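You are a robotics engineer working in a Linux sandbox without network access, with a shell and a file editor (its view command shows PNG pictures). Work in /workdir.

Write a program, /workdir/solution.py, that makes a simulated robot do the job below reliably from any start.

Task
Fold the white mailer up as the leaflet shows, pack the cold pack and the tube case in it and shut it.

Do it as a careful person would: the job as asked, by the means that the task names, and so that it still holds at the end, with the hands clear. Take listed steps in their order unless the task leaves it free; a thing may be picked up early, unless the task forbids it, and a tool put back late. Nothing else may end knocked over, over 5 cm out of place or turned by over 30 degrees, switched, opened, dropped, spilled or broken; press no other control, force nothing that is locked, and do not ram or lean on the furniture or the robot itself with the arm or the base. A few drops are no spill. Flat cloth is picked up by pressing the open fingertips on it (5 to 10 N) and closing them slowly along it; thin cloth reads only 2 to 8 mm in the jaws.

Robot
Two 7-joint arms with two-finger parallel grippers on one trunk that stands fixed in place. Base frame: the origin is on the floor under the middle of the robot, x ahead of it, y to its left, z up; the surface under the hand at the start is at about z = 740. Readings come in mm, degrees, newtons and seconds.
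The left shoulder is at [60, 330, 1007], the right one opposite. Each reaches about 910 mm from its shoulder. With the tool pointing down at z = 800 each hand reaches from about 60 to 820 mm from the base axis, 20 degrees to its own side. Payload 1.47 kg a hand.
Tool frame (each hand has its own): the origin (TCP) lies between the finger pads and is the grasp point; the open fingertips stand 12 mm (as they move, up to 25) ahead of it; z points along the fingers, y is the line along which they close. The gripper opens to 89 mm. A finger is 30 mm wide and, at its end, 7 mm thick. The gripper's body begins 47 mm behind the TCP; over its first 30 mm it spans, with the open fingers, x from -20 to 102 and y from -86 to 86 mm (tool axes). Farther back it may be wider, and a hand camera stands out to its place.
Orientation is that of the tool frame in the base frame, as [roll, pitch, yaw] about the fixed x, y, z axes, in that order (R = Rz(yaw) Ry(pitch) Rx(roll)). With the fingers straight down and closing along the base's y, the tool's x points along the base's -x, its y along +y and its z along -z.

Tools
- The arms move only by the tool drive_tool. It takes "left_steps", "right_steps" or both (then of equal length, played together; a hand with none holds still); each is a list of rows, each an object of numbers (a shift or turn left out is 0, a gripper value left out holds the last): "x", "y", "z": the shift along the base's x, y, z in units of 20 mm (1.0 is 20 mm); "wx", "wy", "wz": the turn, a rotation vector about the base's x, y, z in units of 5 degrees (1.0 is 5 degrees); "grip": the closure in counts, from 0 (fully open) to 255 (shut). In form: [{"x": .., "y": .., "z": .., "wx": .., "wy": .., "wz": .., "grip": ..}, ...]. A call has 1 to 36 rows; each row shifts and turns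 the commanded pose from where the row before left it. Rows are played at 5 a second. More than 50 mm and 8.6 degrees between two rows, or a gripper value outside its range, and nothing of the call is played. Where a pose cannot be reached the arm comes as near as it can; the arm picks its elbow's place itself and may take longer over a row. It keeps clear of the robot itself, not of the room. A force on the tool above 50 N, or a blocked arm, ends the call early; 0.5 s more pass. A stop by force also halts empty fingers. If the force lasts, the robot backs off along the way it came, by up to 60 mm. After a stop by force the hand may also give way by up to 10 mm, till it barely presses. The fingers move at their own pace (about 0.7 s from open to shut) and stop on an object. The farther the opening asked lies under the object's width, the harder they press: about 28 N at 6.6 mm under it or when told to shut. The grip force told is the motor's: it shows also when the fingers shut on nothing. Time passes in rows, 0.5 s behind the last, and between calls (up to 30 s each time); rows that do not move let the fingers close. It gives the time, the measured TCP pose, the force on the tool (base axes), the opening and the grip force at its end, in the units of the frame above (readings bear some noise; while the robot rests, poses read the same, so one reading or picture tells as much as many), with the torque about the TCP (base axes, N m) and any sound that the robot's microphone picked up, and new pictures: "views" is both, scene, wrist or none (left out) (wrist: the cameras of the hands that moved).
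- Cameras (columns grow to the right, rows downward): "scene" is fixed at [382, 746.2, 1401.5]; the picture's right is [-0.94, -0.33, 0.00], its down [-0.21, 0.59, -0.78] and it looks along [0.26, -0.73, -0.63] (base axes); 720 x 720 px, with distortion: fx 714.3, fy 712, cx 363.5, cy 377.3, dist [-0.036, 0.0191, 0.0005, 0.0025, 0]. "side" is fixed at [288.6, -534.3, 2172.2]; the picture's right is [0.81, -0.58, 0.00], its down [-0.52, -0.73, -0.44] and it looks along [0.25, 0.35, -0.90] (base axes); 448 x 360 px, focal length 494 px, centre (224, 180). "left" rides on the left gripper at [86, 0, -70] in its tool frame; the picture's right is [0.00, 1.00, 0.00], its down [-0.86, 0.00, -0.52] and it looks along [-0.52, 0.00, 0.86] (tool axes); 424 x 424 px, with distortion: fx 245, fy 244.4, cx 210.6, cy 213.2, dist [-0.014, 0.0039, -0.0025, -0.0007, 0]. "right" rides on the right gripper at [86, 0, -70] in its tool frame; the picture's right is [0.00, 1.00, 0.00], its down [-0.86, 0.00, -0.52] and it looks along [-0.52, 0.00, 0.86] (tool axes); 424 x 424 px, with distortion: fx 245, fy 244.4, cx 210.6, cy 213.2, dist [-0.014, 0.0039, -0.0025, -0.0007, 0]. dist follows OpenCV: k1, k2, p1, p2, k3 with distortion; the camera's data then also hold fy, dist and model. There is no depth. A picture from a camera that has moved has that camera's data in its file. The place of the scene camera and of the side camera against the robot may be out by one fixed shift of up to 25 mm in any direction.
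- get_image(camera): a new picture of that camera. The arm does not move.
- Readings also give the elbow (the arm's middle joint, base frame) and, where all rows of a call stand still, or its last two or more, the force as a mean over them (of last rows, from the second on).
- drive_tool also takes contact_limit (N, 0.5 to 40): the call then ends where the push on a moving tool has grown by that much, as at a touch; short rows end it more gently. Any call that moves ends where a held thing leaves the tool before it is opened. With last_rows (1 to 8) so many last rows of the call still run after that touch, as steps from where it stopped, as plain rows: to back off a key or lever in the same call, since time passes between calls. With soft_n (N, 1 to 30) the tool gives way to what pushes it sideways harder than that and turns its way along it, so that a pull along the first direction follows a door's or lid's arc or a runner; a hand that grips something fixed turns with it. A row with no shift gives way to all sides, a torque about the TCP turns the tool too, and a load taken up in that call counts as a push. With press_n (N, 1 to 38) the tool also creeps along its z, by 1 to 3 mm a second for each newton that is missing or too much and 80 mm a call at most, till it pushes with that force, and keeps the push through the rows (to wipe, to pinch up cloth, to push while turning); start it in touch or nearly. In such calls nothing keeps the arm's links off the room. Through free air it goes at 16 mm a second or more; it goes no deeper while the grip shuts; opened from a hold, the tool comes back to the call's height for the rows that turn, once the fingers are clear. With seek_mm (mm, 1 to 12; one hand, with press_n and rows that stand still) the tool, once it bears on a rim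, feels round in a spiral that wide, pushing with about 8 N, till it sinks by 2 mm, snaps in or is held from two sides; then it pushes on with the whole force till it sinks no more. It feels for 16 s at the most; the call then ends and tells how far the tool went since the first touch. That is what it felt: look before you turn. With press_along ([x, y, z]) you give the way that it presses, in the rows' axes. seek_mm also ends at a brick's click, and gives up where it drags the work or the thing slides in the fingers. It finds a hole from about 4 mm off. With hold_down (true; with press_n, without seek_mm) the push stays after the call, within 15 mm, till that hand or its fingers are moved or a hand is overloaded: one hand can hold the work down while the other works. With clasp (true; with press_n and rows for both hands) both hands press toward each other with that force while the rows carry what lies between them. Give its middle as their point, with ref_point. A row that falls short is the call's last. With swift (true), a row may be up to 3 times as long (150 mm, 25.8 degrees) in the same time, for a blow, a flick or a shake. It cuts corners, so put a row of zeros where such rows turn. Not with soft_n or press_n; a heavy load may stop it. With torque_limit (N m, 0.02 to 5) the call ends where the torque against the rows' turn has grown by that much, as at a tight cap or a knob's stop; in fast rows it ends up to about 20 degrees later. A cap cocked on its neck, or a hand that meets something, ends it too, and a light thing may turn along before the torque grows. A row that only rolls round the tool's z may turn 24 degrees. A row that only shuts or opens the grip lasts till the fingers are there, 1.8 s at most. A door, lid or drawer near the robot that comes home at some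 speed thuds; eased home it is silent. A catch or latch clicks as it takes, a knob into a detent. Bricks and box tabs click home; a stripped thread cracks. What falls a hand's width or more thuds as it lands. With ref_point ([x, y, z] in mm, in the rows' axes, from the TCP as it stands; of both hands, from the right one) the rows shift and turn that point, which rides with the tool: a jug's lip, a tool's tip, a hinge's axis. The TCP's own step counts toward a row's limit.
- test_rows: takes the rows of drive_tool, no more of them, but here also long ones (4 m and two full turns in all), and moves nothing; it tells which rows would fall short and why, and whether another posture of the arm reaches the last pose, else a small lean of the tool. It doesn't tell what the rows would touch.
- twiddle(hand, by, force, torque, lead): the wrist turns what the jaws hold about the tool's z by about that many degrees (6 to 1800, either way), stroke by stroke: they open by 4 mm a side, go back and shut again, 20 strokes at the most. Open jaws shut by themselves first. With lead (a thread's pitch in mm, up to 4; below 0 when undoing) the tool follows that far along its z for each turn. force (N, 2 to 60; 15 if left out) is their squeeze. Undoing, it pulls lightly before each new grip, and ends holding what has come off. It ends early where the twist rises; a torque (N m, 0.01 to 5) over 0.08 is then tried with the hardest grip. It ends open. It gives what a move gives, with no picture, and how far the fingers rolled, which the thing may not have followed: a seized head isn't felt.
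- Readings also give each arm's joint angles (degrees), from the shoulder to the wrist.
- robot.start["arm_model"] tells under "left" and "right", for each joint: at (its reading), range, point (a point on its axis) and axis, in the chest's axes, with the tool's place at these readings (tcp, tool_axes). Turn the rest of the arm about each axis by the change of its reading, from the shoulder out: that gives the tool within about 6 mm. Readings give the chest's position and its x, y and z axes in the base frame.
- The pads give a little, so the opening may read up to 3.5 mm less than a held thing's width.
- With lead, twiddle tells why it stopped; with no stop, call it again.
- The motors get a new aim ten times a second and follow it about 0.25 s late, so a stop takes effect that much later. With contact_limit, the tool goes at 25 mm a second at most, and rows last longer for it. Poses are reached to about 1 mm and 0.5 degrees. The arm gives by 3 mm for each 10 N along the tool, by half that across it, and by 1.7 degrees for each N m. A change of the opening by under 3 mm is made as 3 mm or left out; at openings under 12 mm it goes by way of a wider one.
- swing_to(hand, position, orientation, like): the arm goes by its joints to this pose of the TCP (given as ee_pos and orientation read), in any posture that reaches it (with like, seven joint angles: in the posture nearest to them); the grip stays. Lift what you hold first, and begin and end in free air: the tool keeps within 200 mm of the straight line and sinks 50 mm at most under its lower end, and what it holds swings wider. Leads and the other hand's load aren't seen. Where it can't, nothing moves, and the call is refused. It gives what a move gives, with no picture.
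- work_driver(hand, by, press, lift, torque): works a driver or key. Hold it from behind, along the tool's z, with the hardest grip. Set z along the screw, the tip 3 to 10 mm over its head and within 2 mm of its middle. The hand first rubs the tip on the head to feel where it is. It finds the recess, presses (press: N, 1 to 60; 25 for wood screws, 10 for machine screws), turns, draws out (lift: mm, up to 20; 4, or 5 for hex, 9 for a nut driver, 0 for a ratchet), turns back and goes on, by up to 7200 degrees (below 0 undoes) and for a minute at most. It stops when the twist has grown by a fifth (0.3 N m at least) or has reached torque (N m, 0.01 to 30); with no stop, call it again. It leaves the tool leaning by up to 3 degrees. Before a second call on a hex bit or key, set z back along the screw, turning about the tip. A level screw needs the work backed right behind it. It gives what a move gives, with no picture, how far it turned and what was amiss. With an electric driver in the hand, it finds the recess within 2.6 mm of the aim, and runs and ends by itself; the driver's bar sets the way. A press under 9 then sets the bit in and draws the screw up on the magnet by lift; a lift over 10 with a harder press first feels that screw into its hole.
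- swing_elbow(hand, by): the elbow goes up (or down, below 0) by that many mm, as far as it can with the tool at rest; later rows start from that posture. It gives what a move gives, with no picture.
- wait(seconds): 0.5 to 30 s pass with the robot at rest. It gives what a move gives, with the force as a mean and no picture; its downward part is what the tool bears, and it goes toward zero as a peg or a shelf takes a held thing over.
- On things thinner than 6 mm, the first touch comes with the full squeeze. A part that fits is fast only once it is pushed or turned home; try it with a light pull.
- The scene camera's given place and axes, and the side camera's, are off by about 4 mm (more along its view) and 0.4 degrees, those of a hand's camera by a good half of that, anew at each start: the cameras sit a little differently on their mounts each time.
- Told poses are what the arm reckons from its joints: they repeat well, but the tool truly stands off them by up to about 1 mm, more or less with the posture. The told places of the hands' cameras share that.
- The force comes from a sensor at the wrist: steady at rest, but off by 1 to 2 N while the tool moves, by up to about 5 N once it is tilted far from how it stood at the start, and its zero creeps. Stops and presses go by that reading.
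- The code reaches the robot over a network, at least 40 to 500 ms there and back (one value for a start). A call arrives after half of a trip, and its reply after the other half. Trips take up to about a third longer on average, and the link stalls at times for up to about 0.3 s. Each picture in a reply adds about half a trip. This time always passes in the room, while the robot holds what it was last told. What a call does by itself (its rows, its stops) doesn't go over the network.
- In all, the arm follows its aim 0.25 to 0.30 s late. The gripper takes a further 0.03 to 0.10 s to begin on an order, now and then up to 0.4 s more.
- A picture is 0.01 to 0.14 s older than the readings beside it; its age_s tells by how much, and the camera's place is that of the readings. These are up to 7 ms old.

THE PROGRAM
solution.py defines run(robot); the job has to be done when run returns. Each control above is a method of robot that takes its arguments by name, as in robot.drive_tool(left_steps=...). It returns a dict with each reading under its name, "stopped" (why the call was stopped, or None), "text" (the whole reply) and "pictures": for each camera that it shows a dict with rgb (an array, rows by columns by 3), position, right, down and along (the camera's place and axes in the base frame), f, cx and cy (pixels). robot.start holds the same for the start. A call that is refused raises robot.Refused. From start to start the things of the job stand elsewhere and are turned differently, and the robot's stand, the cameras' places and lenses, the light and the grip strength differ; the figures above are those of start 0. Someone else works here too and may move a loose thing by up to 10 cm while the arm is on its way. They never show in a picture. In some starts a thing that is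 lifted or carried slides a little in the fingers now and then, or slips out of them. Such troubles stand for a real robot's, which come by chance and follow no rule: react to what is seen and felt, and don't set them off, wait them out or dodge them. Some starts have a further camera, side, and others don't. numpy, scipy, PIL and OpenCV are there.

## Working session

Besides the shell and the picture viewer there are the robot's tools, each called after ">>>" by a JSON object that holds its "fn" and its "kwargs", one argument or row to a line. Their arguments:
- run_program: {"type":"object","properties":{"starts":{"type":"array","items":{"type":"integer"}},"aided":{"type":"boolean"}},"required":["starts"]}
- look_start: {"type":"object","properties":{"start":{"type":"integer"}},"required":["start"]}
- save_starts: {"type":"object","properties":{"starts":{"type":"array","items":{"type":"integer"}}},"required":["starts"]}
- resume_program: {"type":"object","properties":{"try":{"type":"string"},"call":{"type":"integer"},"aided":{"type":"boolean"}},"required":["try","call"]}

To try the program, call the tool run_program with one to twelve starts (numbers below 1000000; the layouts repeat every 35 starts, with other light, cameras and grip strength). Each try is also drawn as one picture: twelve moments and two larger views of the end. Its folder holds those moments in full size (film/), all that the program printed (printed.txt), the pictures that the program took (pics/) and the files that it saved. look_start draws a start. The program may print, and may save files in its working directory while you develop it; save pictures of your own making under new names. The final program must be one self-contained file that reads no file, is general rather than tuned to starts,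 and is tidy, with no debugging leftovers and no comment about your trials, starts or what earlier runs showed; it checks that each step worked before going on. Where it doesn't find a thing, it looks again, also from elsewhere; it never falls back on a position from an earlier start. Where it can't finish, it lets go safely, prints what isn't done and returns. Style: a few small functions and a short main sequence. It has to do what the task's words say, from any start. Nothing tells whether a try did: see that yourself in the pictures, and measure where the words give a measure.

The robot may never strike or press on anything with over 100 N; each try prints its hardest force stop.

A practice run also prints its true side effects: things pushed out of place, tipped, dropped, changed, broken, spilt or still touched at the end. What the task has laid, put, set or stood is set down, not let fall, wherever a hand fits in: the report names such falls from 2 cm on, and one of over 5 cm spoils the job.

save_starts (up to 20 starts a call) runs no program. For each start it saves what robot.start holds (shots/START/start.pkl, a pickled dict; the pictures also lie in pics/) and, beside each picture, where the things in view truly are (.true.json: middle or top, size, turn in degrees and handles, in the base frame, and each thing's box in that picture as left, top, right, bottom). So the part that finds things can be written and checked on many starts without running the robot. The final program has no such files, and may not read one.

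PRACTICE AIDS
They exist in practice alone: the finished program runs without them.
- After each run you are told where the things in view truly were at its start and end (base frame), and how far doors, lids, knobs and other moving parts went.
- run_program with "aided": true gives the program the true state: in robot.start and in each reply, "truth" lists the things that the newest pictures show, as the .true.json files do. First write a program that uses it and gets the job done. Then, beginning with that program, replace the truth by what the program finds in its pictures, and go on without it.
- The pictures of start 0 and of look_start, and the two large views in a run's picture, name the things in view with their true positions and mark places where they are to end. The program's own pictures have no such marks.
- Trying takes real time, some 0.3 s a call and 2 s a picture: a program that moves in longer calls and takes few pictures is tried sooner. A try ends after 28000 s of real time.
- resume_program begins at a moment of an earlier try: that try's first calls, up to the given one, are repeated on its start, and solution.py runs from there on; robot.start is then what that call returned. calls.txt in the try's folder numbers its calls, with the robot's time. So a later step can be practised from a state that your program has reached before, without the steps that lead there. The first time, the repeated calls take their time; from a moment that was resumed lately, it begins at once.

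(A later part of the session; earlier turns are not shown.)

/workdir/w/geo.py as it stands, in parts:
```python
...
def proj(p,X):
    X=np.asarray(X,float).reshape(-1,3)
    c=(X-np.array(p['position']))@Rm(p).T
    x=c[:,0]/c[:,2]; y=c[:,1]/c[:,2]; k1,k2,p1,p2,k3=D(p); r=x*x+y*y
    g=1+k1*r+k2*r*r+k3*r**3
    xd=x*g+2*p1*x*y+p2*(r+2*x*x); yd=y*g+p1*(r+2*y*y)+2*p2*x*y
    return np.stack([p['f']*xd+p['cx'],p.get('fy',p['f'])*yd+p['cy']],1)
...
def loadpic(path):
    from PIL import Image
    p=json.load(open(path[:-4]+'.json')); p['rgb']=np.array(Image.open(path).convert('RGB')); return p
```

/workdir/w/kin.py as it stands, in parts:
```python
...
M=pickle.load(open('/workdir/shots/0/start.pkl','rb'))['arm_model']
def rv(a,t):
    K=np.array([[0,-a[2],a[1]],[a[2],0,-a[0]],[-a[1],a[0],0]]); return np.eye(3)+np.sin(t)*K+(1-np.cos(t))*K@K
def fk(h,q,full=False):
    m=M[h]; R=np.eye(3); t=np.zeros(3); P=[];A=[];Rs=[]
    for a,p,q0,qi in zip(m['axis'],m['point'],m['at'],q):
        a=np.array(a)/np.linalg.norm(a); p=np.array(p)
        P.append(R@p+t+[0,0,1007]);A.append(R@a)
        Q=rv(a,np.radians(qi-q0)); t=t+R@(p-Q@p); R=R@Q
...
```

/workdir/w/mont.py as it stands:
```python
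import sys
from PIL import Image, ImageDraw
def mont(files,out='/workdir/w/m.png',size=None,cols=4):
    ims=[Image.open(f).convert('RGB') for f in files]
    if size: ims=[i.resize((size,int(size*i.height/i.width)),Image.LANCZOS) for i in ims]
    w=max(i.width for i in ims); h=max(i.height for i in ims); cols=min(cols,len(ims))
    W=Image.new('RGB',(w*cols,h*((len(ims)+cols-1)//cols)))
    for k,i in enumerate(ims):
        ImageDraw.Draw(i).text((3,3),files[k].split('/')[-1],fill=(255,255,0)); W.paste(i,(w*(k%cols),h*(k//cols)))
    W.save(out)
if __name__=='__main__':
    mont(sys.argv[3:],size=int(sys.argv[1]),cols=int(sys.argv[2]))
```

```bash
cd /workdir; cat > w/lib1.py <<'E'
import numpy as np, cv2
from scipy.spatial.transform import Rotation as Rot
np.set_printoptions(precision=1, suppress=True, linewidth=200)
HANDS=('left','right')
def unit(v):
    v=np.asarray(v,float); return v/np.linalg.norm(v)
def frame(z,x):
    z=unit(z); x=np.asarray(x,float); x=unit(x-z*(x@z)); return np.c_[x,np.cross(z,x),z]
DOWN=frame([0,0,-1],[-1,0,0])
def rot(axis,deg): return Rot.from_rotvec(unit(axis)*np.radians(deg)).as_matrix()
def rvec(R): return np.degrees(Rot.from_matrix(R).as_rotvec())
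def V(*a): return np.array(a,float)
TIP=24.0
class Rig:
    """poses are (tip point, R, grip); the tip point lies TIP ahead of the TCP"""
    def __init__(s,robot):
        s.r=robot; s.last=robot.start; s.cmd={}; s.T={}
        s.sync(); s.note()
    def pose(s,h):
        R=Rot.from_euler('xyz',s.last[h+'_orientation'],degrees=True).as_matrix()
        return np.array(s.last[h+'_ee_pos'],float)+R[:,2]*TIP,R
    def sync(s,hs=HANDS):
        for h in hs: s.cmd[h]=s.pose(h)
    def note(s,l=None):
        for t in (l or s.last).get('truth',[]) or []: s.T[t['name'].replace('white mailer ','')]=t
    def look(s,*cams):
        for c in cams: s.note(s.r.get_image(camera=c))
    def F(s,h): return np.array(s.last[h+'_ft_force'])
    def show(s,tag='',hs=HANDS,M=None):
        l=s.last
        print(tag,'t',l['time_s'],'stop',l['stopped'])
        for h in hs:
            p,R=s.pose(h); F=s.F(h); c=s.cmd[h][0]
            if M is not None: p=M.inv(p); F=M.R.T@F; c=M.inv(c)
            print('  ',h,p,'cmd',c,'F',F,'w',l[h+'_grip_width'],np.round(l[h+'_joint angles']).astype(int))
    def angles(s,tag=''):
        ab=lambda n:''.join(w[0] for w in n.split()).upper() if n!='lid' else 'LID'
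        m=s.T.get('white mailer',{})
        print(tag,m.get('centre'),m.get('yaw'),m.get('tilt'),' '.join(f"{ab(n)}={t['now']:.0f}" for n,t in sorted(s.T.items()) if 'now' in t and abs(t['now'])>0.6))
    def go(s,left=None,right=None,step=40,turn=8,n=1,**kw):
        """each of left/right: a pose or a list of poses (equal lengths)"""
        W={h:(t if isinstance(t,list) else [t]) for h,t in(('left',left),('right',right)) if t is not None}
        K=max(map(len,W.values())); cur={h:s.cmd[h] for h in W}; P={h:[] for h in W}
        for k in range(K):
            D={}; m=n
            for h,w in W.items():
                t=w[min(k,len(w)-1)]; p,R=cur[h]
                dp=np.asarray(t[0],float)-p; dw=rvec(t[1]@R.T); D[h]=(dp,dw,t[2] if len(t)>2 else None)
                m=max(m,int(np.ceil(max(np.linalg.norm(dp)/step,np.linalg.norm(dw)/turn)-1e-6)))
            for h,(dp,dw,g) in D.items():
                p,R=cur[h]
                for i in range(1,m+1): P[h].append((p+dp*i/m,Rot.from_rotvec(np.radians(dw*i/m)).as_matrix()@R,g))
                cur[h]=P[h][-1][:2]
        N=len(next(iter(P.values())))
        for a in range(0,N,36):
            args={}
            for h in P:
                rows=[]; p,R=s.cmd[h]
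                for q,Q,g in P[h][a:a+36]:
                    d=(q-Q[:,2]*TIP)-(p-R[:,2]*TIP)
                    row=dict(zip(('x','y','z','wx','wy','wz'),map(float,np.r_[d/20,rvec(Q@R.T)/5])))
                    if g is not None: row['grip']=int(g)
                    rows.append(row); p,R=q,Q
                args[h+'_steps']=rows; s.cmd[h]=(p,R)
            s.last=s.r.drive_tool(**args,**kw); s.note()
            short=[l for l in s.last['text'].split('\n') if 'reach' in l or 'sound' in l or 'heard' in l or 'click' in l]
            if short: print('!!',short)
            if s.last['stopped'] or any('reach' in l for l in short):
                s.sync(P); break
        return s.last
    def swing(s,h,p,R,like=None):
        kw={} if like is None else dict(like=[float(x) for x in like])
        s.last=s.r.swing_to(hand=h,position=[float(x) for x in np.asarray(p)-R[:,2]*TIP],orientation=[float(x) for x in Rot.from_matrix(R).as_euler('xyz',degrees=True)],**kw)
        s.cmd[h]=(np.asarray(p,float),R)
class Frame:
    def __init__(s,c,yaw):
        s.c=V(c[0],c[1],740); s.yaw=yaw; s.R=rot([0,0,1],yaw)
    def __call__(s,u,v,z): return s.c+s.R@V(u,v,z)
    def inv(s,p): return s.R.T@(p-s.c)
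    def d(s,*a): return s.R@V(*a)
def true_frame(g):
    T=g.T; m=T['white mailer']; a=np.radians(m['yaw'])
    if 'left outer wall' in T and 'right outer wall' in T:
        d=np.array(T['right outer wall']['pivot'])-T['left outer wall']['pivot']; 
        return Frame(m['centre'],0.5*(m['yaw']+m['yaw']+(np.degrees(np.arctan2(d[1],d[0]))-m['yaw']+180)%360-180))
    return Frame(m['centre'],m['yaw'])
E
cat w/lib1.py > solution.py; cat >> solution.py <<'E'
def run(robot):
    g=Rig(robot); M=true_frame(g); g.show()
    Rr=rot([0,0,1],90)@rot([0,1,0],-45)@DOWN
    g.go(left=([500,200,880],DOWN,255),right=([500,-30,880],Rr)); g.look('right'); g.show()
    g.go(left=([500,200,880],rot([0,0,1],90)@DOWN,255)); g.look('right'); g.show()
    g.go(left=([500,100,880],rot([0,0,1],90)@DOWN,255)); g.look('right'); g.show()
    g.go(left=([500,100,880],rot([0,0,1],90)@DOWN,128),n=4); g.look('right'); g.show()
    g.go(left=([500,100,880],rot([0,0,1],90)@DOWN,0),n=4); g.look('right'); g.show()
    g.go(left=([500,100,880],DOWN,255),n=4); g.look('right'); g.show()
    g.go(left=([500,300,880],DOWN,255),right=([500,-250,880],DOWN,255))
    g.go(right=([500,-250,750],DOWN,255))
    g.go(right=([500,-250,730],DOWN),step=1,contact_limit=3); g.show('table'); print(g.last['text'])
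    g.go(right=g.cmd['right'],n=3); g.show('rest')
    g.go(right=(g.cmd['right'][0]-V(0,0,2),DOWN),n=3); g.show('2 deeper')
    g.go(right=g.cmd['right'],n=3); g.show('rest')
    g.go(right=(g.cmd['right'][0]-V(0,0,2),DOWN),n=3); g.show('2 deeper')
    g.go(right=g.cmd['right'],n=3); g.show('rest')
    g.go(right=(g.cmd['right'][0]+V(0,20,0),DOWN),n=8); g.show('slide')
    g.go(right=([500,-250,800],DOWN,255))
    g.go(left=[(M(-40,0,100),DOWN),(M(-40,0,10),DOWN)])
    g.go(left=(M(-40,0,-10),DOWN),step=1,contact_limit=3); g.show('card')
    g.go(left=g.cmd['left'],n=5,press_n=10,hold_down=True); g.show('hold'); print(g.last['text'])
    g.go(right=([500,-250,850],DOWN,255)); g.show('other moved')
    g.look('side'); print([t['name'] for t in robot.get_image(camera='side')['truth']])
E
```

```text
(no output)
```

>>> {"fn": "run_program", "kwargs": {
  "starts": [3],
  "aided": true
}}

```text
start 3: the program ran to its end; ended at 48 s after 28 calls; force stops 0; side effects: mailer is still touched; picture: runs/005_start3/film.png
truly, at the start (base frame, mm): white mailer middle [531.0, 42.0, 741.0], turned -79.0 degrees; cold pack middle [663.0, 307.0, 748.0], turned -65.0 degrees; white mailer inside top [535.0, 43.0, 743.0], turned -79.0 degrees; tube case middle [711.0, -303.0, 751.0], turned -125.0 degrees
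truly, at the end (base frame, mm): white mailer middle [531.0, 42.0, 741.0], turned -79.0 degrees; cold pack middle [663.0, 307.0, 748.0], turned -65.0 degrees; white mailer inside top [535.0, 43.0, 743.0], turned -79.0 degrees; tube case middle [711.0, -303.0, 751.0], turned -125.0 degrees; white mailer left outer wall middle [506.0, 165.0, 741.0], turned to 0.0 degrees (shut 90.0, open 0.0); white mailer back wall middle [615.0, 59.0, 741.0], turned to 0.0 degrees (shut 90.0, open 0.0); white mailer front wall middle [447.0, 26.0, 742.0], turned to 0.0 degrees (shut 90.0, open 0.0); white mailer left back ear middle [591.0, 171.0, 741.0], turned to 0.0 degrees (shut 90.0, open 0.0); white mailer left front ear middle [426.0, 137.0, 742.0], turned to 0.0 degrees (shut 90.0, open 0.0); white mailer left wall top middle [499.0, 199.0, 741.0], turned to -0.0 degrees (shut 90.0, open 0.0); white mailer left inner wall middle [493.0, 233.0, 742.0], turned to -0.0 degrees (shut 90.0, open 0.0); white mailer right outer wall middle [556.0, -80.0, 741.0], turned to 0.0 degrees (shut 90.0, open 0.0); white mailer lid middle [697.0, 76.0, 742.0], turned to -0.0 degrees (shut 90.0, open 0.0); white mailer right back ear middle [636.0, -52.0, 742.0], turned to 0.0 degrees (shut 90.0, open 0.0); white mailer right front ear middle [471.0, -86.0, 742.0], turned to 0.0 degrees (shut 90.0, open 0.0); white mailer right inner wall middle [569.0, -148.0, 741.0], turned to -0.0 degrees (shut 90.0, open 0.0)
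truly, parts that move: white mailer left wall top turns from 90 (shut) to 0 (open) degrees: 0 at the start, 0 to 0 on the way, -0 at the end; white mailer right front ear turns from 90 (shut) to 0 (open) degrees: -0 at the start, -0 to -0 on the way, 0 at the end; white mailer left inner wall turns from 90 (shut) to 0 (open) degrees: 0 at the start, 0 to 0 on the way, -0 at the end; white mailer left outer wall turns from 90 (shut) to 0 (open) degrees: -0 at the start, -0 to -0 on the way, 0 at the end; white mailer right outer wall turns from 90 (shut) to 0 (open) degrees: -0 at the start, -0 to -0 on the way, 0 at the end; white mailer front wall turns from 90 (shut) to 0 (open) degrees: 0 at the start, 0 to 0 on the way, 0 at the end; white mailer right wall top turns from 90 (shut) to 0 (open) degrees: 0 at the start, 0 to 0 on the way, -0 at the end; white mailer left back ear turns from 90 (shut) to 0 (open) degrees: 0 at the start, 0 to 0 on the way, 0 at the end
740.4] cmd [ 499.5 -250.1  736.5] F [-3.8  0.8  9.2] w 0.0 [ 84  61 -78 128  72  64 144]
slide t 36.5 stop None
   left [499.6 300.1 880.2] cmd [500. 300. 880.] F [ 0.  -0.2  0. ] w 0.0 [-106  -95   66  122   81  113  132]
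   right [ 500.8 -233.4  740.2] cmd [ 499.5 -230.1  736.5] F [-1.3 -4.6  7.9] w 0.0 [ 85  61 -78 127  72  64 146]
card t 43.4 stop stopped in row 9 (left hand): the force on the tool changed by as much as was asked; the commanded pose now lies on the row's line, as far along as the tool got
   left [523.1  81.  743.2] cmd [523.1  81.  743.2] F [0.  0.1 0.2] w 0.0 [-88 -96  85 109  94  96 164]
   right [ 500.1 -249.5  799.6] cmd [ 500. -250.  800.] F [-0.1  0.2 -0.4] w 0.0 [ 88  57 -87 127  64  68 147]
hold t 45.3 stop None
   left [523.5  80.6 742.9] cmd [523.1  81.  743.2] F [-2.1 -0.2  9.7] w 0.0 [-88 -96  86 109  94  96 164]
   right [ 500.  -249.5  799.7] cmd [ 500. -250.  800.] F [-0.1  0.1 -0.3] w 0.0 [ 88  57 -87 127  64  68 147]
time_s: 45.3
left_ee_pos: [523.5, 80.7, 766.9]
left_orientation: [-179.8, 0.0, -179.7]
left_ft_force: [-2.1, -0.2, 9.7]
left_mean force: [-2.2, 0.08, 8.92]
left_still pressing with: 10
left_moment: [0.02, 0.05, 0.03]
left_grip_width: 0.0
left_grasp_force: 22.1
left_joint angles: [-87.9, -95.5, 85.5, 109.1, 94.0, 96.1, 163.7]
left_elbow: [102.2, 35.9, 982.9]
right_ee_pos: [499.9, -249.5, 823.7]
right_orientation: [180.0, 0.2, 180.0]
right_ft_force: [-0.1, 0.1, -0.3]
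right_mean force: [-0.2, 0.22, -0.32]
right_moment: [-0.01, -0.03, 0.0]
right_grip_width: 0.0
right_grasp_force: 23.1
right_joint angles: [88.1, 57.2, -87.0, 127.2, 64.4, 68.5, 146.6]
right_elbow: [121.1, -84.0, 1163.1]
left joints allow a turn about the tool's z of: [340.0, -10.0]
chest position: [-0.2, 0.1, 1006.9]
chest axes: [[1.0, 0.0, 0.0002], [0.0, 1.0, 0.0], [-0.0002, 0.0, 1.0]]
other moved t 46.7 stop None
   left [523.5  80.6 742.9] cmd [523.1  81.  743.2] F [-1.8  0.   9.5] w 0.0 [-88 -96  86 109  94  96 164]
   right [ 499.9 -249.2  849.9] cmd [ 500. -250.  850.] F [-0.6  0.5 -0.3] w 0.0 [ 91  55 -94 125  58  73 149]
['white mailer', 'cold pack', 'white mailer inside', 'tube case', 'white mailer left outer wall', 'white mailer back wall', 'white mailer front wall', 'white mailer left back ear', 'white mailer left front ear', 'white mailer left wall top', 'white mailer left inner wall', 'white mailer right outer wall', 'white mailer lid', 'white mailer right back ear', 'white mailer right front ear', 'white mailer right inner wall']
```

```bash
cd /workdir; head -80 runs/005_start3/printed.txt | grep -v "^left_\|^right_\|^chest" | cut -c1-220; python3 w/mont.py 636 3 runs/005_start3/pics/0{0[1-9],[1-9]*}_right.png
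```

```text
 t 0.0 stop None
   left [ 340.1  616.2 1014. ] cmd [ 340.1  616.2 1014. ] F [0. 0. 0.] w 88.7 [-54 -15   8 121   2  74 132]
   right [ 453.2 -664.7  997.8] cmd [ 453.2 -664.7  997.8] F [0. 0. 0.] w 88.7 [-18   8 -24  99   3  74 137]
 t 4.3 stop None
   left [500.6 199.2 879.7] cmd [500. 200. 880.] F [ 0.1 -0.2 -0.2] w 0.0 [-83 -24  93 124  28  58 175]
   right [499.8 -29.5 880.8] cmd [500. -30. 880.] F [-0.2  0.3  0. ] w 88.7 [ 18  10   2 126  64  48  62]
!! ['left hand out of reach, approached as far as the arm can: row 5 (row 5: joint 7 at its end (1 is at the shoulder); short by 0.0 mm and 7.0 degrees)']
 t 6.9 stop None
   left [500.2 198.9 880.2] cmd [500.2 198.9 880.2] F [ 0.  -0.2 -0.1] w 0.0 [ -99 -100   62  118   86  119  175]
   right [499.6 -30.4 880.5] cmd [500. -30. 880.] F [-0.2  0.2  0.2] w 88.7 [ 18  10   2 126  64  48  62]
!! ['left hand out of reach, approached as far as the arm can: row 1 (row 1: joint 7 at its end (1 is at the shoulder); short by 12.0 mm and 7.0 degrees)']
 t 8.6 stop None
   left [500.1 199.3 880.1] cmd [500.1 199.3 880.1] F [-0.1 -0.1 -0.2] w 0.0 [ -99 -100   62  118   86  119  175]
   right [499.7 -30.3 880.5] cmd [500. -30. 880.] F [-0.3  0.4  0.1] w 88.7 [ 18  10   2 126  64  48  62]
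!! ['left hand out of reach, approached as far as the arm can: row 1 (row 1: joint 7 at its end (1 is at the shoulder); short by 12.0 mm and 7.0 degrees)']
 t 10.9 stop None
   left [500.1 199.2 880.1] cmd [500.1 199.2 880.1] F [-0.2 -0.2 -0.1] w 44.9 [ -99 -100   62  118   86  119  175]
   right [499.7 -30.2 880.5] cmd [500. -30. 880.] F [-0.2  0.2  0. ] w 88.7 [ 18  10   2 126  64  48  62]
!! ['left hand out of reach, approached as far as the arm can: row 1 (row 1: joint 7 at its end (1 is at the shoulder); short by 12.0 mm and 7.0 degrees)']
 t 13.3 stop None
   left [500.1 199.3 880.1] cmd [500.1 199.3 880.1] F [-0.1 -0.1 -0.2] w 88.7 [ -99 -100   62  118   86  119  175]
   right [499.6 -30.2 880.5] cmd [500. -30. 880.] F [-0.3  0.4 -0.1] w 88.7 [ 18  10   2 126  64  48  62]
 t 15.7 stop None
   left [500.1 100.3 879.9] cmd [500. 100. 880.] F [ 0.   0.2 -0.4] w 0.0 [-93 -99  62 110  90 119 159]
   right [499.7 -30.1 880.5] cmd [500. -30. 880.] F [-0.3  0.6  0.1] w 88.7 [ 18  10   2 126  64  48  62]
table t 26.3 stop stopped in row 13 (right hand): the force on the tool changed by as much as was asked; the commanded pose now lies on the row's line, as far along as the tool got
   left [499.7 300.1 880.1] cmd [500. 300. 880.] F [-0.2 -0.2  0. ] w 0.0 [-106  -95   66  122   81  113  132]
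   right [ 499.5 -250.1  740.5] cmd [ 499.5 -250.1  740.5] F [-0.2  0.3  0.5] w 0.0 [ 84  61 -78 128  72  64 144]
time_s: 26.3
right joints allow a turn about the tool's z of: [30.0, -360.0]
stopped in row 13 (right hand): the force on the tool changed by as much as was asked; the commanded pose now lies on the row's line, as far along as the tool got
rest t 27.8 stop None
   left [499.7 300.1 880.1] cmd [500. 300. 880.] F [ 0.  -0.1 -0.1] w 0.0 [-106  -95   66  122   81  113  132]
   right [ 499.6 -250.1  740.5] cmd [ 499.5 -250.1  740.5] F [0.1 0.5 0.4] w 0.0 [ 84  61 -78 127  72  64 144]
2 deeper t 29.4 stop None
   left [499.6 300.2 880.1] cmd [500. 300. 880.] F [ 0.  -0.2  0. ] w 0.0 [-106  -95   66  122   81  113  132]
   right [ 499.7 -250.1  740.4] cmd [ 499.5 -250.1  738.5] F [-2.   0.6  4.8] w 0.0 [ 84  61 -78 128  72  64 144]
rest t 30.9 stop None
   left [499.6 300.2 880.1] cmd [500. 300. 880.] F [ 0.  -0.1 -0.1] w 0.0 [-106  -95   66  122   81  113  132]
   right [ 499.7 -250.1  740.4] cmd [ 499.5 -250.1  738.5] F [-1.9  0.5  4.8] w 0.0 [ 84  61 -78 128  72  64 144]
2 deeper t 32.5 stop None
   left [499.6 300.2 880.2] cmd [500. 300. 880.] F [ 0.2 -0.3  0. ] w 0.0 [-106  -95   66  122   81  113  132]
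   right [ 499.7 -250.1  740.4] cmd [ 499.5 -250.1  736.5] F [-3.9  0.8  9.2] w 0.0 [ 84  61 -78 128  72  64 144]
rest t 34.0 stop None
   left [499.6 300.2 880.2] cmd [500. 300. 880.] F [ 0.1 -0.3  0. ] w 0.0 [-106  -95   66  122   81  113  132]
   right [ 499.7 -250.1  740.4] cmd [ 499.5 -250.1  736.5] F [-3.8  0.8  9.2] w 0.0 [ 84  61 -78 128  72  64 144]
slide t 36.5 stop None
   left [499.6 300.1 880.2] cmd [500. 300. 880.] F [ 0.  -0.2  0. ] w 0.0 [-106  -95   66  122   81  113  132]
   right [ 500.8 -233.4  740.2] cmd [ 499.5 -230.1  736.5] F [-1.3 -4.6  7.9] w 0.0 [ 85  61 -78 127  72  64 146]
card t 43.4 stop stopped in row 9 (left hand): the force on the tool changed by as much as was asked; the commanded pose now lies on the row's line, as far along as the tool got
   left [523.1  81.  743.2] cmd [523.1  81.  743.2] F [0.  0.1 0.2] w 0.0 [-88 -96  85 109  94  96 164]
   right [ 500.1 -249.5  799.6] cmd [ 500. -250.  800.] F [-0.1  0.2 -0.4] w 0.0 [ 88  57 -87 127  64  68 147]
hold t 45.3 stop None
   left [523.5  80.6 742.9] cmd [523.1  81.  743.2] F [-2.1 -0.2  9.7] w 0.0 [-88 -96  86 109  94  96 164]
   right [ 500.  -249.5  799.7] cmd [ 500. -250.  800.] F [-0.1  0.1 -0.3] w 0.0 [ 88  57 -87 127  64  68 147]
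time_s: 45.3
```

View /workdir/w/m.png

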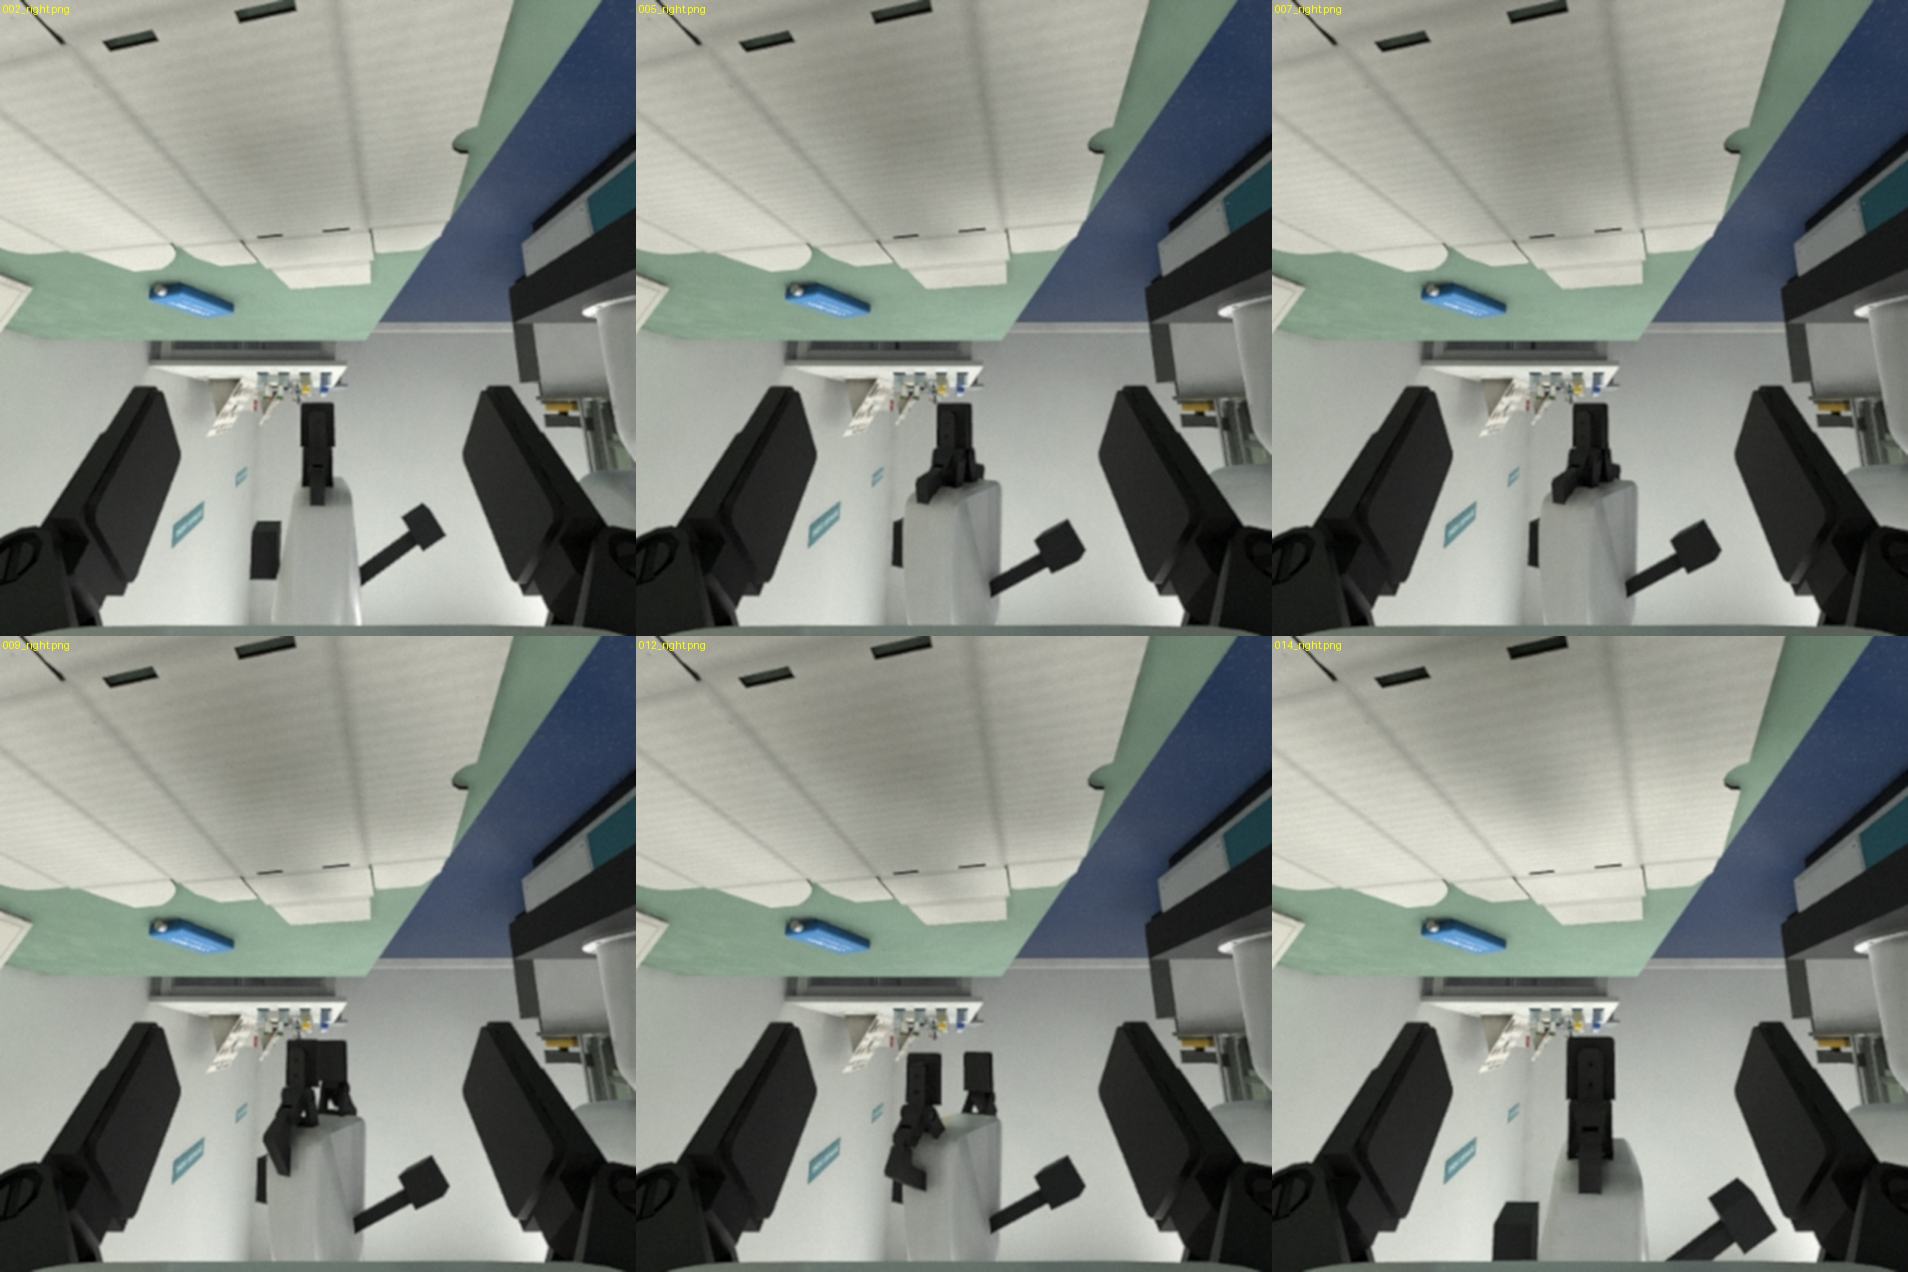

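```bash
cd /workdir/w; cat > grip.py <<'E'
from geo import *
from PIL import Image
def rect(path,o,a,b,ar=(-110,110),br=(-190,40),res=0.4,gam=0.5):
    p=loadpic(path); us=np.arange(*ar,res); vs=np.arange(*br,res)
    Vv,U=np.meshgrid(vs,us,indexing='ij'); X=np.array(o)+U[...,None]*np.array(a)+Vv[...,None]*np.array(b)
    uv=proj(p,X).reshape(U.shape+(2,)).astype(np.float32)
    im=(255*(cv2.remap(p['rgb'],uv[...,0],uv[...,1],cv2.INTER_CUBIC)/255.)**gam).astype(np.uint8)
    for x in range(-100,101,20):
        k=int((x-ar[0])/res); cv2.line(im,(k,0),(k,2000),(255,255,0),1); cv2.putText(im,str(x),(k,10),0,0.35,(255,0,0))
    for y in range(-180,41,20):
        k=int((y-br[0])/res); cv2.line(im,(0,k),(2000,k),(255,255,0),1); cv2.putText(im,str(y),(0,k),0,0.35,(255,0,0))
    return im
A=rect('../runs/005_start3/pics/002_right.png',[500.6,199.2,903.7],[-1,0,0],[0,0,-1])
B=rect('../runs/003_start0/pics/033_right.png',[559.5,100.5,949.3],[-1,0,0],[0,0,-1])
C=rect('../runs/003_start0/pics/037_right.png',[559.7,99.5,949],[-1,0,0],[0,0,-1])
Image.fromarray(np.hstack([A,B,C])).save('a.png')
E
python3 grip.py
```

```text
(no output)
```

View /workdir/w/a.png

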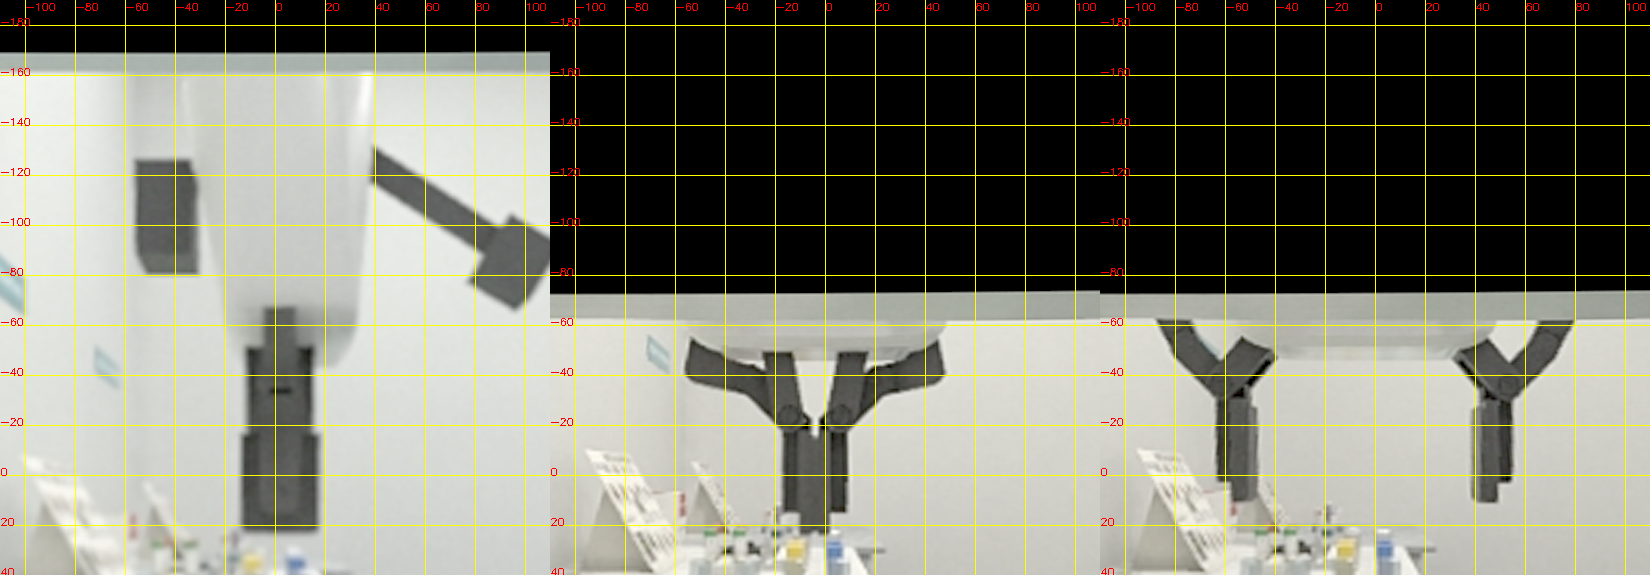

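```bash
cd /workdir
cat >> w/lib1.py <<'E'
def tool(M,az,lean=0,toward=0):
    """camera side at azimuth az in the mailer frame (0=+u, 90=+v); body leaned by lean toward azimuth 'toward'"""
    R=frame([0,0,-1],[np.cos(np.radians(az)),np.sin(np.radians(az)),0])
    t=np.radians(toward)
    if lean: R=rot([-np.sin(t),np.cos(t),0],lean)@R
    return M.R@R
def home(g):
    g.swing('left',V(480,300,950),frame([0,0,-1],[0,1,0]),like=[0,0,0,100,0,90,90])
    g.swing('right',V(480,-300,950),frame([0,0,-1],[0,-1,0]),like=[0,0,0,100,0,90,-90])
    g.go(left=g.cmd['left']+(255,),right=g.cmd['right']+(255,),n=2)
sin=lambda a:np.sin(np.radians(a)); cos=lambda a:np.cos(np.radians(a))
E
cat w/lib1.py > solution.py; cat >> solution.py <<'E'
def run(robot):
    g=Rig(robot); g.look('side'); M=true_frame(g); home(g); g.show()
    RL=tool(M,180,30,180); RR=tool(M,0,10,0)
    RR=tool(M,0)
    g.go(left=[(M(-70,30,100),RL),(M(-70,30,14),RL)])
    g.go(left=(M(-70,30,0),RL),step=2,contact_limit=3); g.show('card',M=M)
    g.go(left=(g.cmd['left'][0]-V(0,0,4),RL),n=2); g.show('hold',M=M)
    u=50
    g.go(right=[(M(u,-130,100),RR),(M(u,-130,10),RR)])
    g.go(right=(M(u,-130,-5),RR),step=2,contact_limit=2); g.show('table',['right'],M=M)
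    z0=M.inv(g.cmd['right'][0])[2]+0.5
    g.go(right=(M(u,-130,z0),RR))
    g.go(right=(M(u,-110,z0),RR),step=1,contact_limit=2); g.show('edge',['right'],M=M)
    v0=M.inv(g.cmd['right'][0])[1]
    def at(a,pre): return (M(u,v0+62.5-(62.5-pre)*cos(a),z0+(62.5-pre)*sin(a)),RR)
    for a in (0,5,10,20,30):
        g.go(right=at(a,2),step=3,n=2); g.show(a,['right'],M=M); g.look('side'); g.angles()
    g.look('scene')
    def push(a,r=50): return (M(u,-54-r*cos(a)-1.5*sin(a)-7,1.5+r*sin(a)),RR)
    g.go(right=[at(a,2) for a in (40,50,60)],step=5); g.show(60,['right'],M=M); g.look('side'); g.angles()
    g.go(right=(M(u,-135,45),RR),step=10); g.look('side'); g.angles('released 60')
    for A in (90,110,130,150):
        g.go(right=[(M(u,-135,30),RR),(M(u,-100,35),RR)]+[push(a) for a in range(70,A+1,10)],step=8); g.show(A,['right'],M=M); g.look('side'); g.angles()
        g.go(right=[push(a) for a in range(A,60,-10)]+[(M(u,-135,45),RR)],step=10); g.look('side'); g.angles('released')
        robot.wait(seconds=10); g.look('side'); g.angles('10 s')
    g.look('scene')
E
```

```text
(no output)
```

>>> {"fn": "run_program", "kwargs": {
  "starts": [3],
  "aided": true
}}

```text
start 3: the program ran to its end; ended at 129 s after 51 calls; force stops 0; side effects: mailer is still touched; picture: runs/006_start3/film.png
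truly, at the start (base frame, mm): white mailer middle [531.0, 42.0, 741.0], turned -79.0 degrees; cold pack middle [663.0, 307.0, 748.0], turned -65.0 degrees; white mailer inside top [535.0, 43.0, 743.0], turned -79.0 degrees; tube case middle [711.0, -303.0, 751.0], turned -125.0 degrees
truly, at the end (base frame, mm): white mailer middle [545.0, 45.0, 741.0], turned -76.0 degrees; cold pack middle [663.0, 307.0, 748.0], turned -65.0 degrees; white mailer inside top [548.0, 46.0, 743.0], turned -76.0 degrees; tube case middle [711.0, -303.0, 751.0], turned -125.0 degrees; white mailer left outer wall middle [514.0, 166.0, 741.0], turned to 0.0 degrees (shut 90.0, open 0.0); white mailer left back ear middle [599.0, 175.0, 742.0], turned to 0.0 degrees (shut 90.0, open 0.0); white mailer left wall top middle [506.0, 200.0, 741.0], turned to -0.0 degrees (shut 90.0, open 0.0); white mailer front wall middle [462.0, 24.0, 741.0], turned to 0.0 degrees (shut 90.0, open 0.0); white mailer back wall middle [628.0, 65.0, 741.0], turned to 0.0 degrees (shut 90.0, open 0.0); white mailer left front ear middle [435.0, 135.0, 741.0], turned to 0.0 degrees (shut 90.0, open 0.0); white mailer right front ear middle [490.0, -86.0, 742.0], turned to -0.0 degrees (shut 90.0, open 0.0); white mailer left inner wall middle [498.0, 233.0, 741.0], turned to 0.0 degrees (shut 90.0, open 0.0); white mailer left lid wing middle [684.0, 188.0, 741.0], turned to 0.0 degrees (shut 90.0, open 0.0); white mailer lid middle [709.0, 86.0, 741.0], turned to -0.0 degrees (shut 90.0, open 0.0); white mailer right outer wall middle [575.0, -77.0, 742.0], turned to 0.0 degrees (shut 90.0, open 0.0); white mailer right wall top middle [583.0, -110.0, 742.0], turned to -0.0 degrees (shut 90.0, open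 0.0)
truly, parts that move: white mailer left inner wall turns from 90 (shut) to 0 (open) degrees: 0 at the start, 0 to 0 on the way, 0 at the end; white mailer left wall top turns from 90 (shut) to 0 (open) degrees: 0 at the start, 0 to 0 on the way, -0 at the end; white mailer left outer wall turns from 90 (shut) to 0 (open) degrees: -0 at the start, -0 to -0 on the way, 0 at the end; white mailer left back ear turns from 90 (shut) to 0 (open) degrees: 0 at the start, 0 to 0 on the way, 0 at the end; white mailer left front ear turns from 90 (shut) to 0 (open) degrees: -0 at the start, -0 to -0 on the way, 0 at the end; white mailer left lid wing turns from 90 (shut) to 0 (open) degrees: 0 at the start, 0 to 0 on the way, 0 at the end; white mailer back wall turns from 90 (shut) to 0 (open) degrees: -0 at the start, -0 to -0 on the way, 0 at the end; white mailer front wall turns from 90 (shut) to 0 (open) degrees: 0 at the start, 0 to 0 on the way, 0 at the end
]
   right [ 325.5 -115.8  210.3] cmd [ 326.  -115.3  210. ] F [-0.1 -0.2 -0.1] w 0.0 [-92 -62  68 121  55  92  50]
table t 20.1 stop stopped in row 7 (right hand): the force on the tool changed by as much as was asked; the commanded pose now lies on the row's line, as far along as the tool got
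   right [  49.5 -130.5    0.6] cmd [  49.5 -130.5    0.6] F [-0.2 -0.1  0.3] w 0.0 [-66 -80  94 124  84  82  70]
edge t 26.2 stop None
   right [  50.  -109.7    1. ] cmd [  50.  -110.     1.1] F [ 0.3 -0.6  0.1] w 0.0 [-70 -81  94 120  84  82  70]
0 t 27.6 stop None
   right [  49.9 -107.3    2.1] cmd [  50.  -108.     1.1] F [ 0.1 -0.8  1.5] w 0.0 [-70 -80  94 119  83  82  70]
 [544.0, 45.0, 742.0] -76.0 0 
5 t 29.5 stop None
   right [  50.2 -107.7    6.1] cmd [  50.  -107.8    6.4] F [-0.2  0.  -0.1] w 0.0 [-70 -80  93 119  83  82  70]
 [544.0, 45.0, 742.0] -76.0 0 
10 t 31.4 stop None
   right [  49.9 -106.6   11. ] cmd [  50.  -107.1   11.6] F [-0.2 -0.2 -0.3] w 0.0 [-70 -80  93 119  82  82  70]
 [544.0, 45.0, 741.0] -76.0 0 
20 t 33.8 stop None
   right [  50.1 -104.3   21.6] cmd [  50.  -104.4   21.8] F [ 0.   0.  -0.3] w 0.0 [-70 -79  92 119  81  83  70]
 [544.0, 45.0, 741.0] -76.0 0 
30 t 36.1 stop None
   right [ 50.2 -99.   31. ] cmd [ 50.  -99.9  31.4] F [-0.1  0.  -0.3] w 0.0 [-71 -78  91 118  80  84  71]
 [544.0, 45.0, 741.0] -76.0 0 
60 t 40.1 stop None
   right [ 50.2 -77.4  53.6] cmd [ 50.  -77.7  53.5] F [ 0.   0.  -0.3] w 0.0 [-75 -78  89 113  78  86  71]
 [544.0, 45.0, 741.0] -76.0 0 
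released 60 [544.0, 45.0, 741.0] -76.0 0 
90 t 47.3 stop None
   right [ 50.4 -62.   51.2] cmd [ 50.  -62.5  51.5] F [ 0.2 -0.   0. ] w 0.0 [-78 -78  90 109  78  86  72]
 [544.0, 45.0, 741.0] -76.0 0 
released [544.0, 45.0, 741.0] -76.0 0 
10 s [544.0, 45.0, 741.0] -76.0 0 
110 t 67.5 stop None
   right [ 51.1 -45.   48.2] cmd [ 50.  -45.3  48.5] F [-0.2  0.   0. ] w 0.0 [-82 -78  90 106  79  86  72]
 [544.0, 45.0, 741.0] -76.0 0 
released [544.0, 45.0, 741.0] -76.0 0 
10 s [544.0, 45.0, 741.0] -76.0 0 
130 t 88.9 stop None
   right [ 51.3 -29.8  39.9] cmd [ 50.  -30.   39.8] F [ 0.  -0.4 -0.5] w 0.0 [-85 -79  92 103  79  86  72]
 [544.0, 45.0, 741.0] -76.0 0 
released [544.0, 45.0, 741.0] -76.0 0 
10 s [544.0, 45.0, 741.0] -76.0 0 
150 t 111.4 stop None
   right [ 51.5 -18.4  25.9] cmd [ 50.  -18.4  26.5] F [-0.2 -0.3 -0.3] w 0.0 [-87 -80  93 100  81  85  72]
 [544.0, 45.0, 741.0] -76.0 0 
released [545.0, 45.0, 741.0] -76.0 0 
10 s [545.0, 45.0, 741.0] -76.0 0
```

```bash
cd /workdir; head -14 runs/006_start3/printed.txt | cut -c1-220
```

```text
 t 9.0 stop None
   left [480.3 300.1 950.1] cmd [480. 300. 950.] F [0.1 0.1 0.1] w 0.0 [ -5 -10   9 126   2  63  93]
   right [ 479.6 -299.6  950.2] cmd [ 480. -300.  950.] F [-0.1  0.1 -0.2] w 0.0 [-92 -62  68 121  55  92  50]
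card t 13.4 stop stopped in row 4 (left hand): the force on the tool changed by as much as was asked; the commanded pose now lies on the row's line, as far along as the tool got
   left [-70.2  30.   10.7] cmd [-70.2  30.   10.7] F [-0.3 -0.1 -0.1] w 0.0 [  0  26  18 125  50  25  72]
   right [ 325.5 -115.7  210.2] cmd [ 326.  -115.3  210. ] F [-0.2 -0.2 -0.2] w 0.0 [-92 -62  68 121  55  92  50]
hold t 14.7 stop None
   left [-70.   30.3  10.3] cmd [-70.2  30.    6.7] F [-1.7 -2.5  7.3] w 0.0 [  0  26  18 125  50  25  72]
   right [ 325.5 -115.8  210.3] cmd [ 326.  -115.3  210. ] F [-0.1 -0.2 -0.1] w 0.0 [-92 -62  68 121  55  92  50]
table t 20.1 stop stopped in row 7 (right hand): the force on the tool changed by as much as was asked; the commanded pose now lies on the row's line, as far along as the tool got
   right [  49.5 -130.5    0.6] cmd [  49.5 -130.5    0.6] F [-0.2 -0.1  0.3] w 0.0 [-66 -80  94 124  84  82  70]
edge t 26.2 stop None
   right [  50.  -109.7    1. ] cmd [  50.  -110.     1.1] F [ 0.3 -0.6  0.1] w 0.0 [-70 -81  94 120  84  82  70]
0 t 27.6 stop None
```

View /workdir/runs/006_start3/film.png

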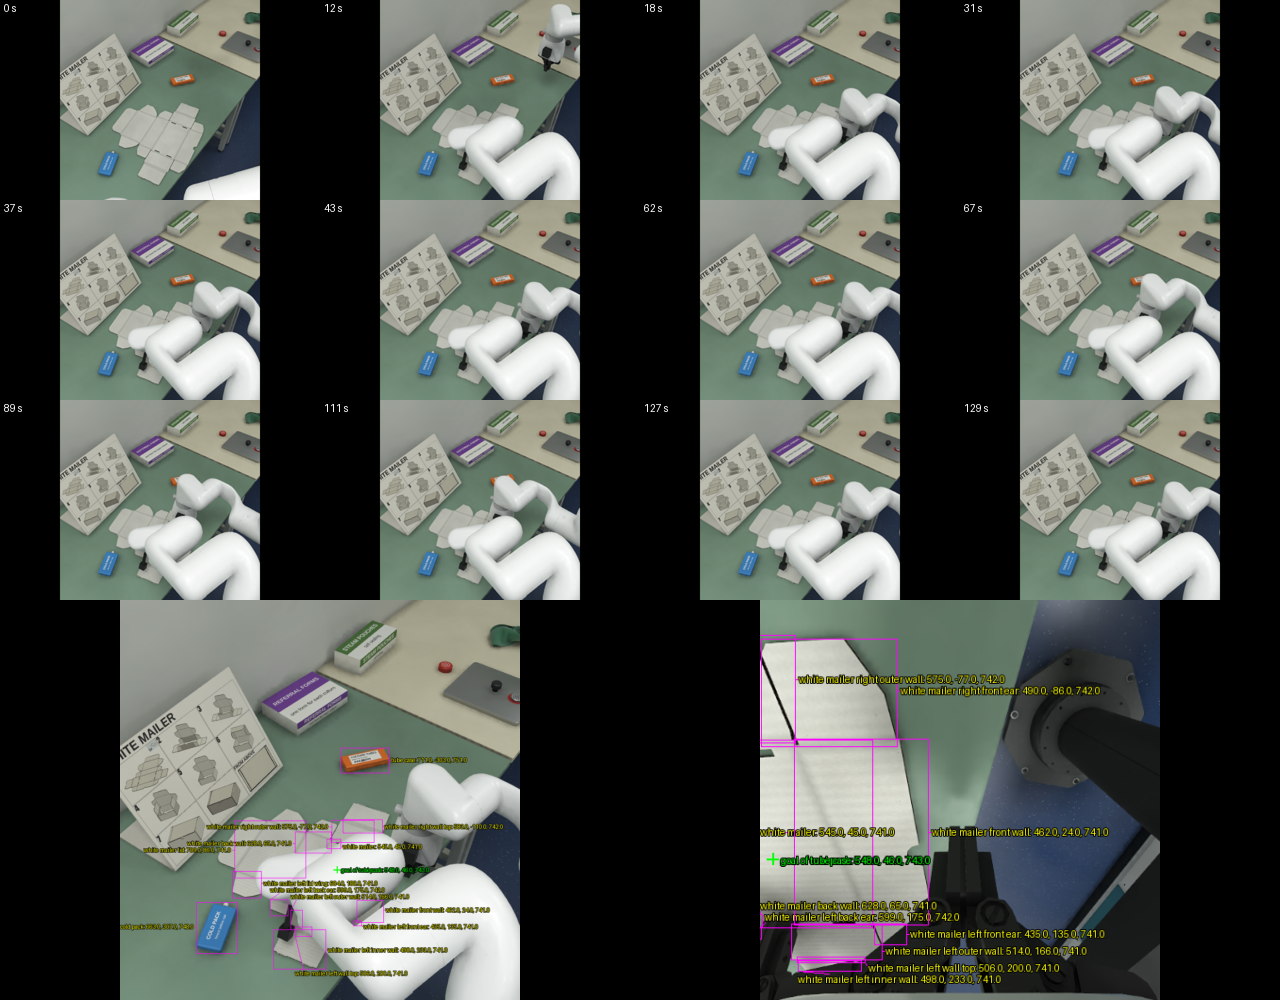

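```bash
cd /workdir; python3 - <<'E'
s=open('w/lib1.py').read()
i=s.index('def home(g):'); j=s.index('sin=lambda')
s=s[:i]+'''def rv(a,t):
    K=np.array([[0,-a[2],a[1]],[a[2],0,-a[0]],[-a[1],a[0],0]]); return np.eye(3)+np.sin(t)*K+(1-np.cos(t))*K@K
def home(g):
    g.swing('left',V(520,330,950),frame([0,0,-1],[0,1,0]),like=[0,0,0,110,0,70,90])
    g.swing('right',V(520,-330,950),frame([0,0,-1],[0,-1,0]),like=[0,0,0,110,0,70,90])
    g.go(left=g.cmd['left']+(255,),right=g.cmd['right']+(255,),n=2)
'''+s[j:]
open('w/lib1.py','w').write(s)
E
cat w/lib1.py > solution.py; cat >> solution.py <<'E'
def run(robot):
    g=Rig(robot); g.look('side'); M=true_frame(g); home(g); g.show()
    RL=tool(M,180,35,180); RR=tool(M,0,15,0)
    g.go(left=[(M(35,35,100),RL),(M(35,35,18),RL)])
    g.go(left=(M(35,35,0),RL),step=2,contact_limit=3); g.show('card',M=M)
    g.go(left=(g.cmd['left'][0]-V(0,0,7),RL),n=2); g.show('hold',M=M)
    u=20
    g.go(right=[(M(150,-130,100),RR),(M(u,-130,60),RR),(M(u,-130,10),RR)])
    g.go(right=(M(u,-130,-5),RR),step=2,contact_limit=2); g.show('table',['right'],M=M)
    z0=M.inv(g.cmd['right'][0])[2]+0.0
    g.go(right=(M(u,-130,z0),RR))
    g.go(right=(M(u,-115,z0),RR),step=1,contact_limit=2); g.show('edge',['right'],M=M)
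    v0=M.inv(g.cmd['right'][0])[1]
    def at(a,pre): return (M(u,v0+62.5-(62.5-pre)*cos(a),z0+(62.5-pre)*sin(a)),RR)
    for a in (0,5,10,20,30):
        g.go(right=at(a,3),step=3,n=2); g.show(a,['right'],M=M); g.look('side'); g.angles()
    g.look('scene','right')
    def push(a,r=50): return (M(u,-54-r*cos(a)-1.5*sin(a)-7,z0+1+r*sin(a)),RR)
    g.go(right=[at(a,2) for a in (40,50,60)],step=5); g.show(60,['right'],M=M); g.look('side'); g.angles()
    g.go(right=(M(u,-135,45),RR),step=10); g.look('side'); g.angles('released 60')
    for A in (90,110,130,150):
        g.go(right=[(M(u,-135,20),RR),(M(u,-100,25),RR)]+[push(a) for a in range(70,A+1,10)],step=8); g.show(A,['right'],M=M); g.look('side'); g.angles()
        g.go(right=[push(a) for a in range(A,60,-10)]+[(M(u,-135,45),RR)],step=10); g.look('side'); g.angles('released')
        robot.wait(seconds=10); g.look('side'); g.angles('10 s')
    g.look('scene')
E
```

```text
(no output)
```

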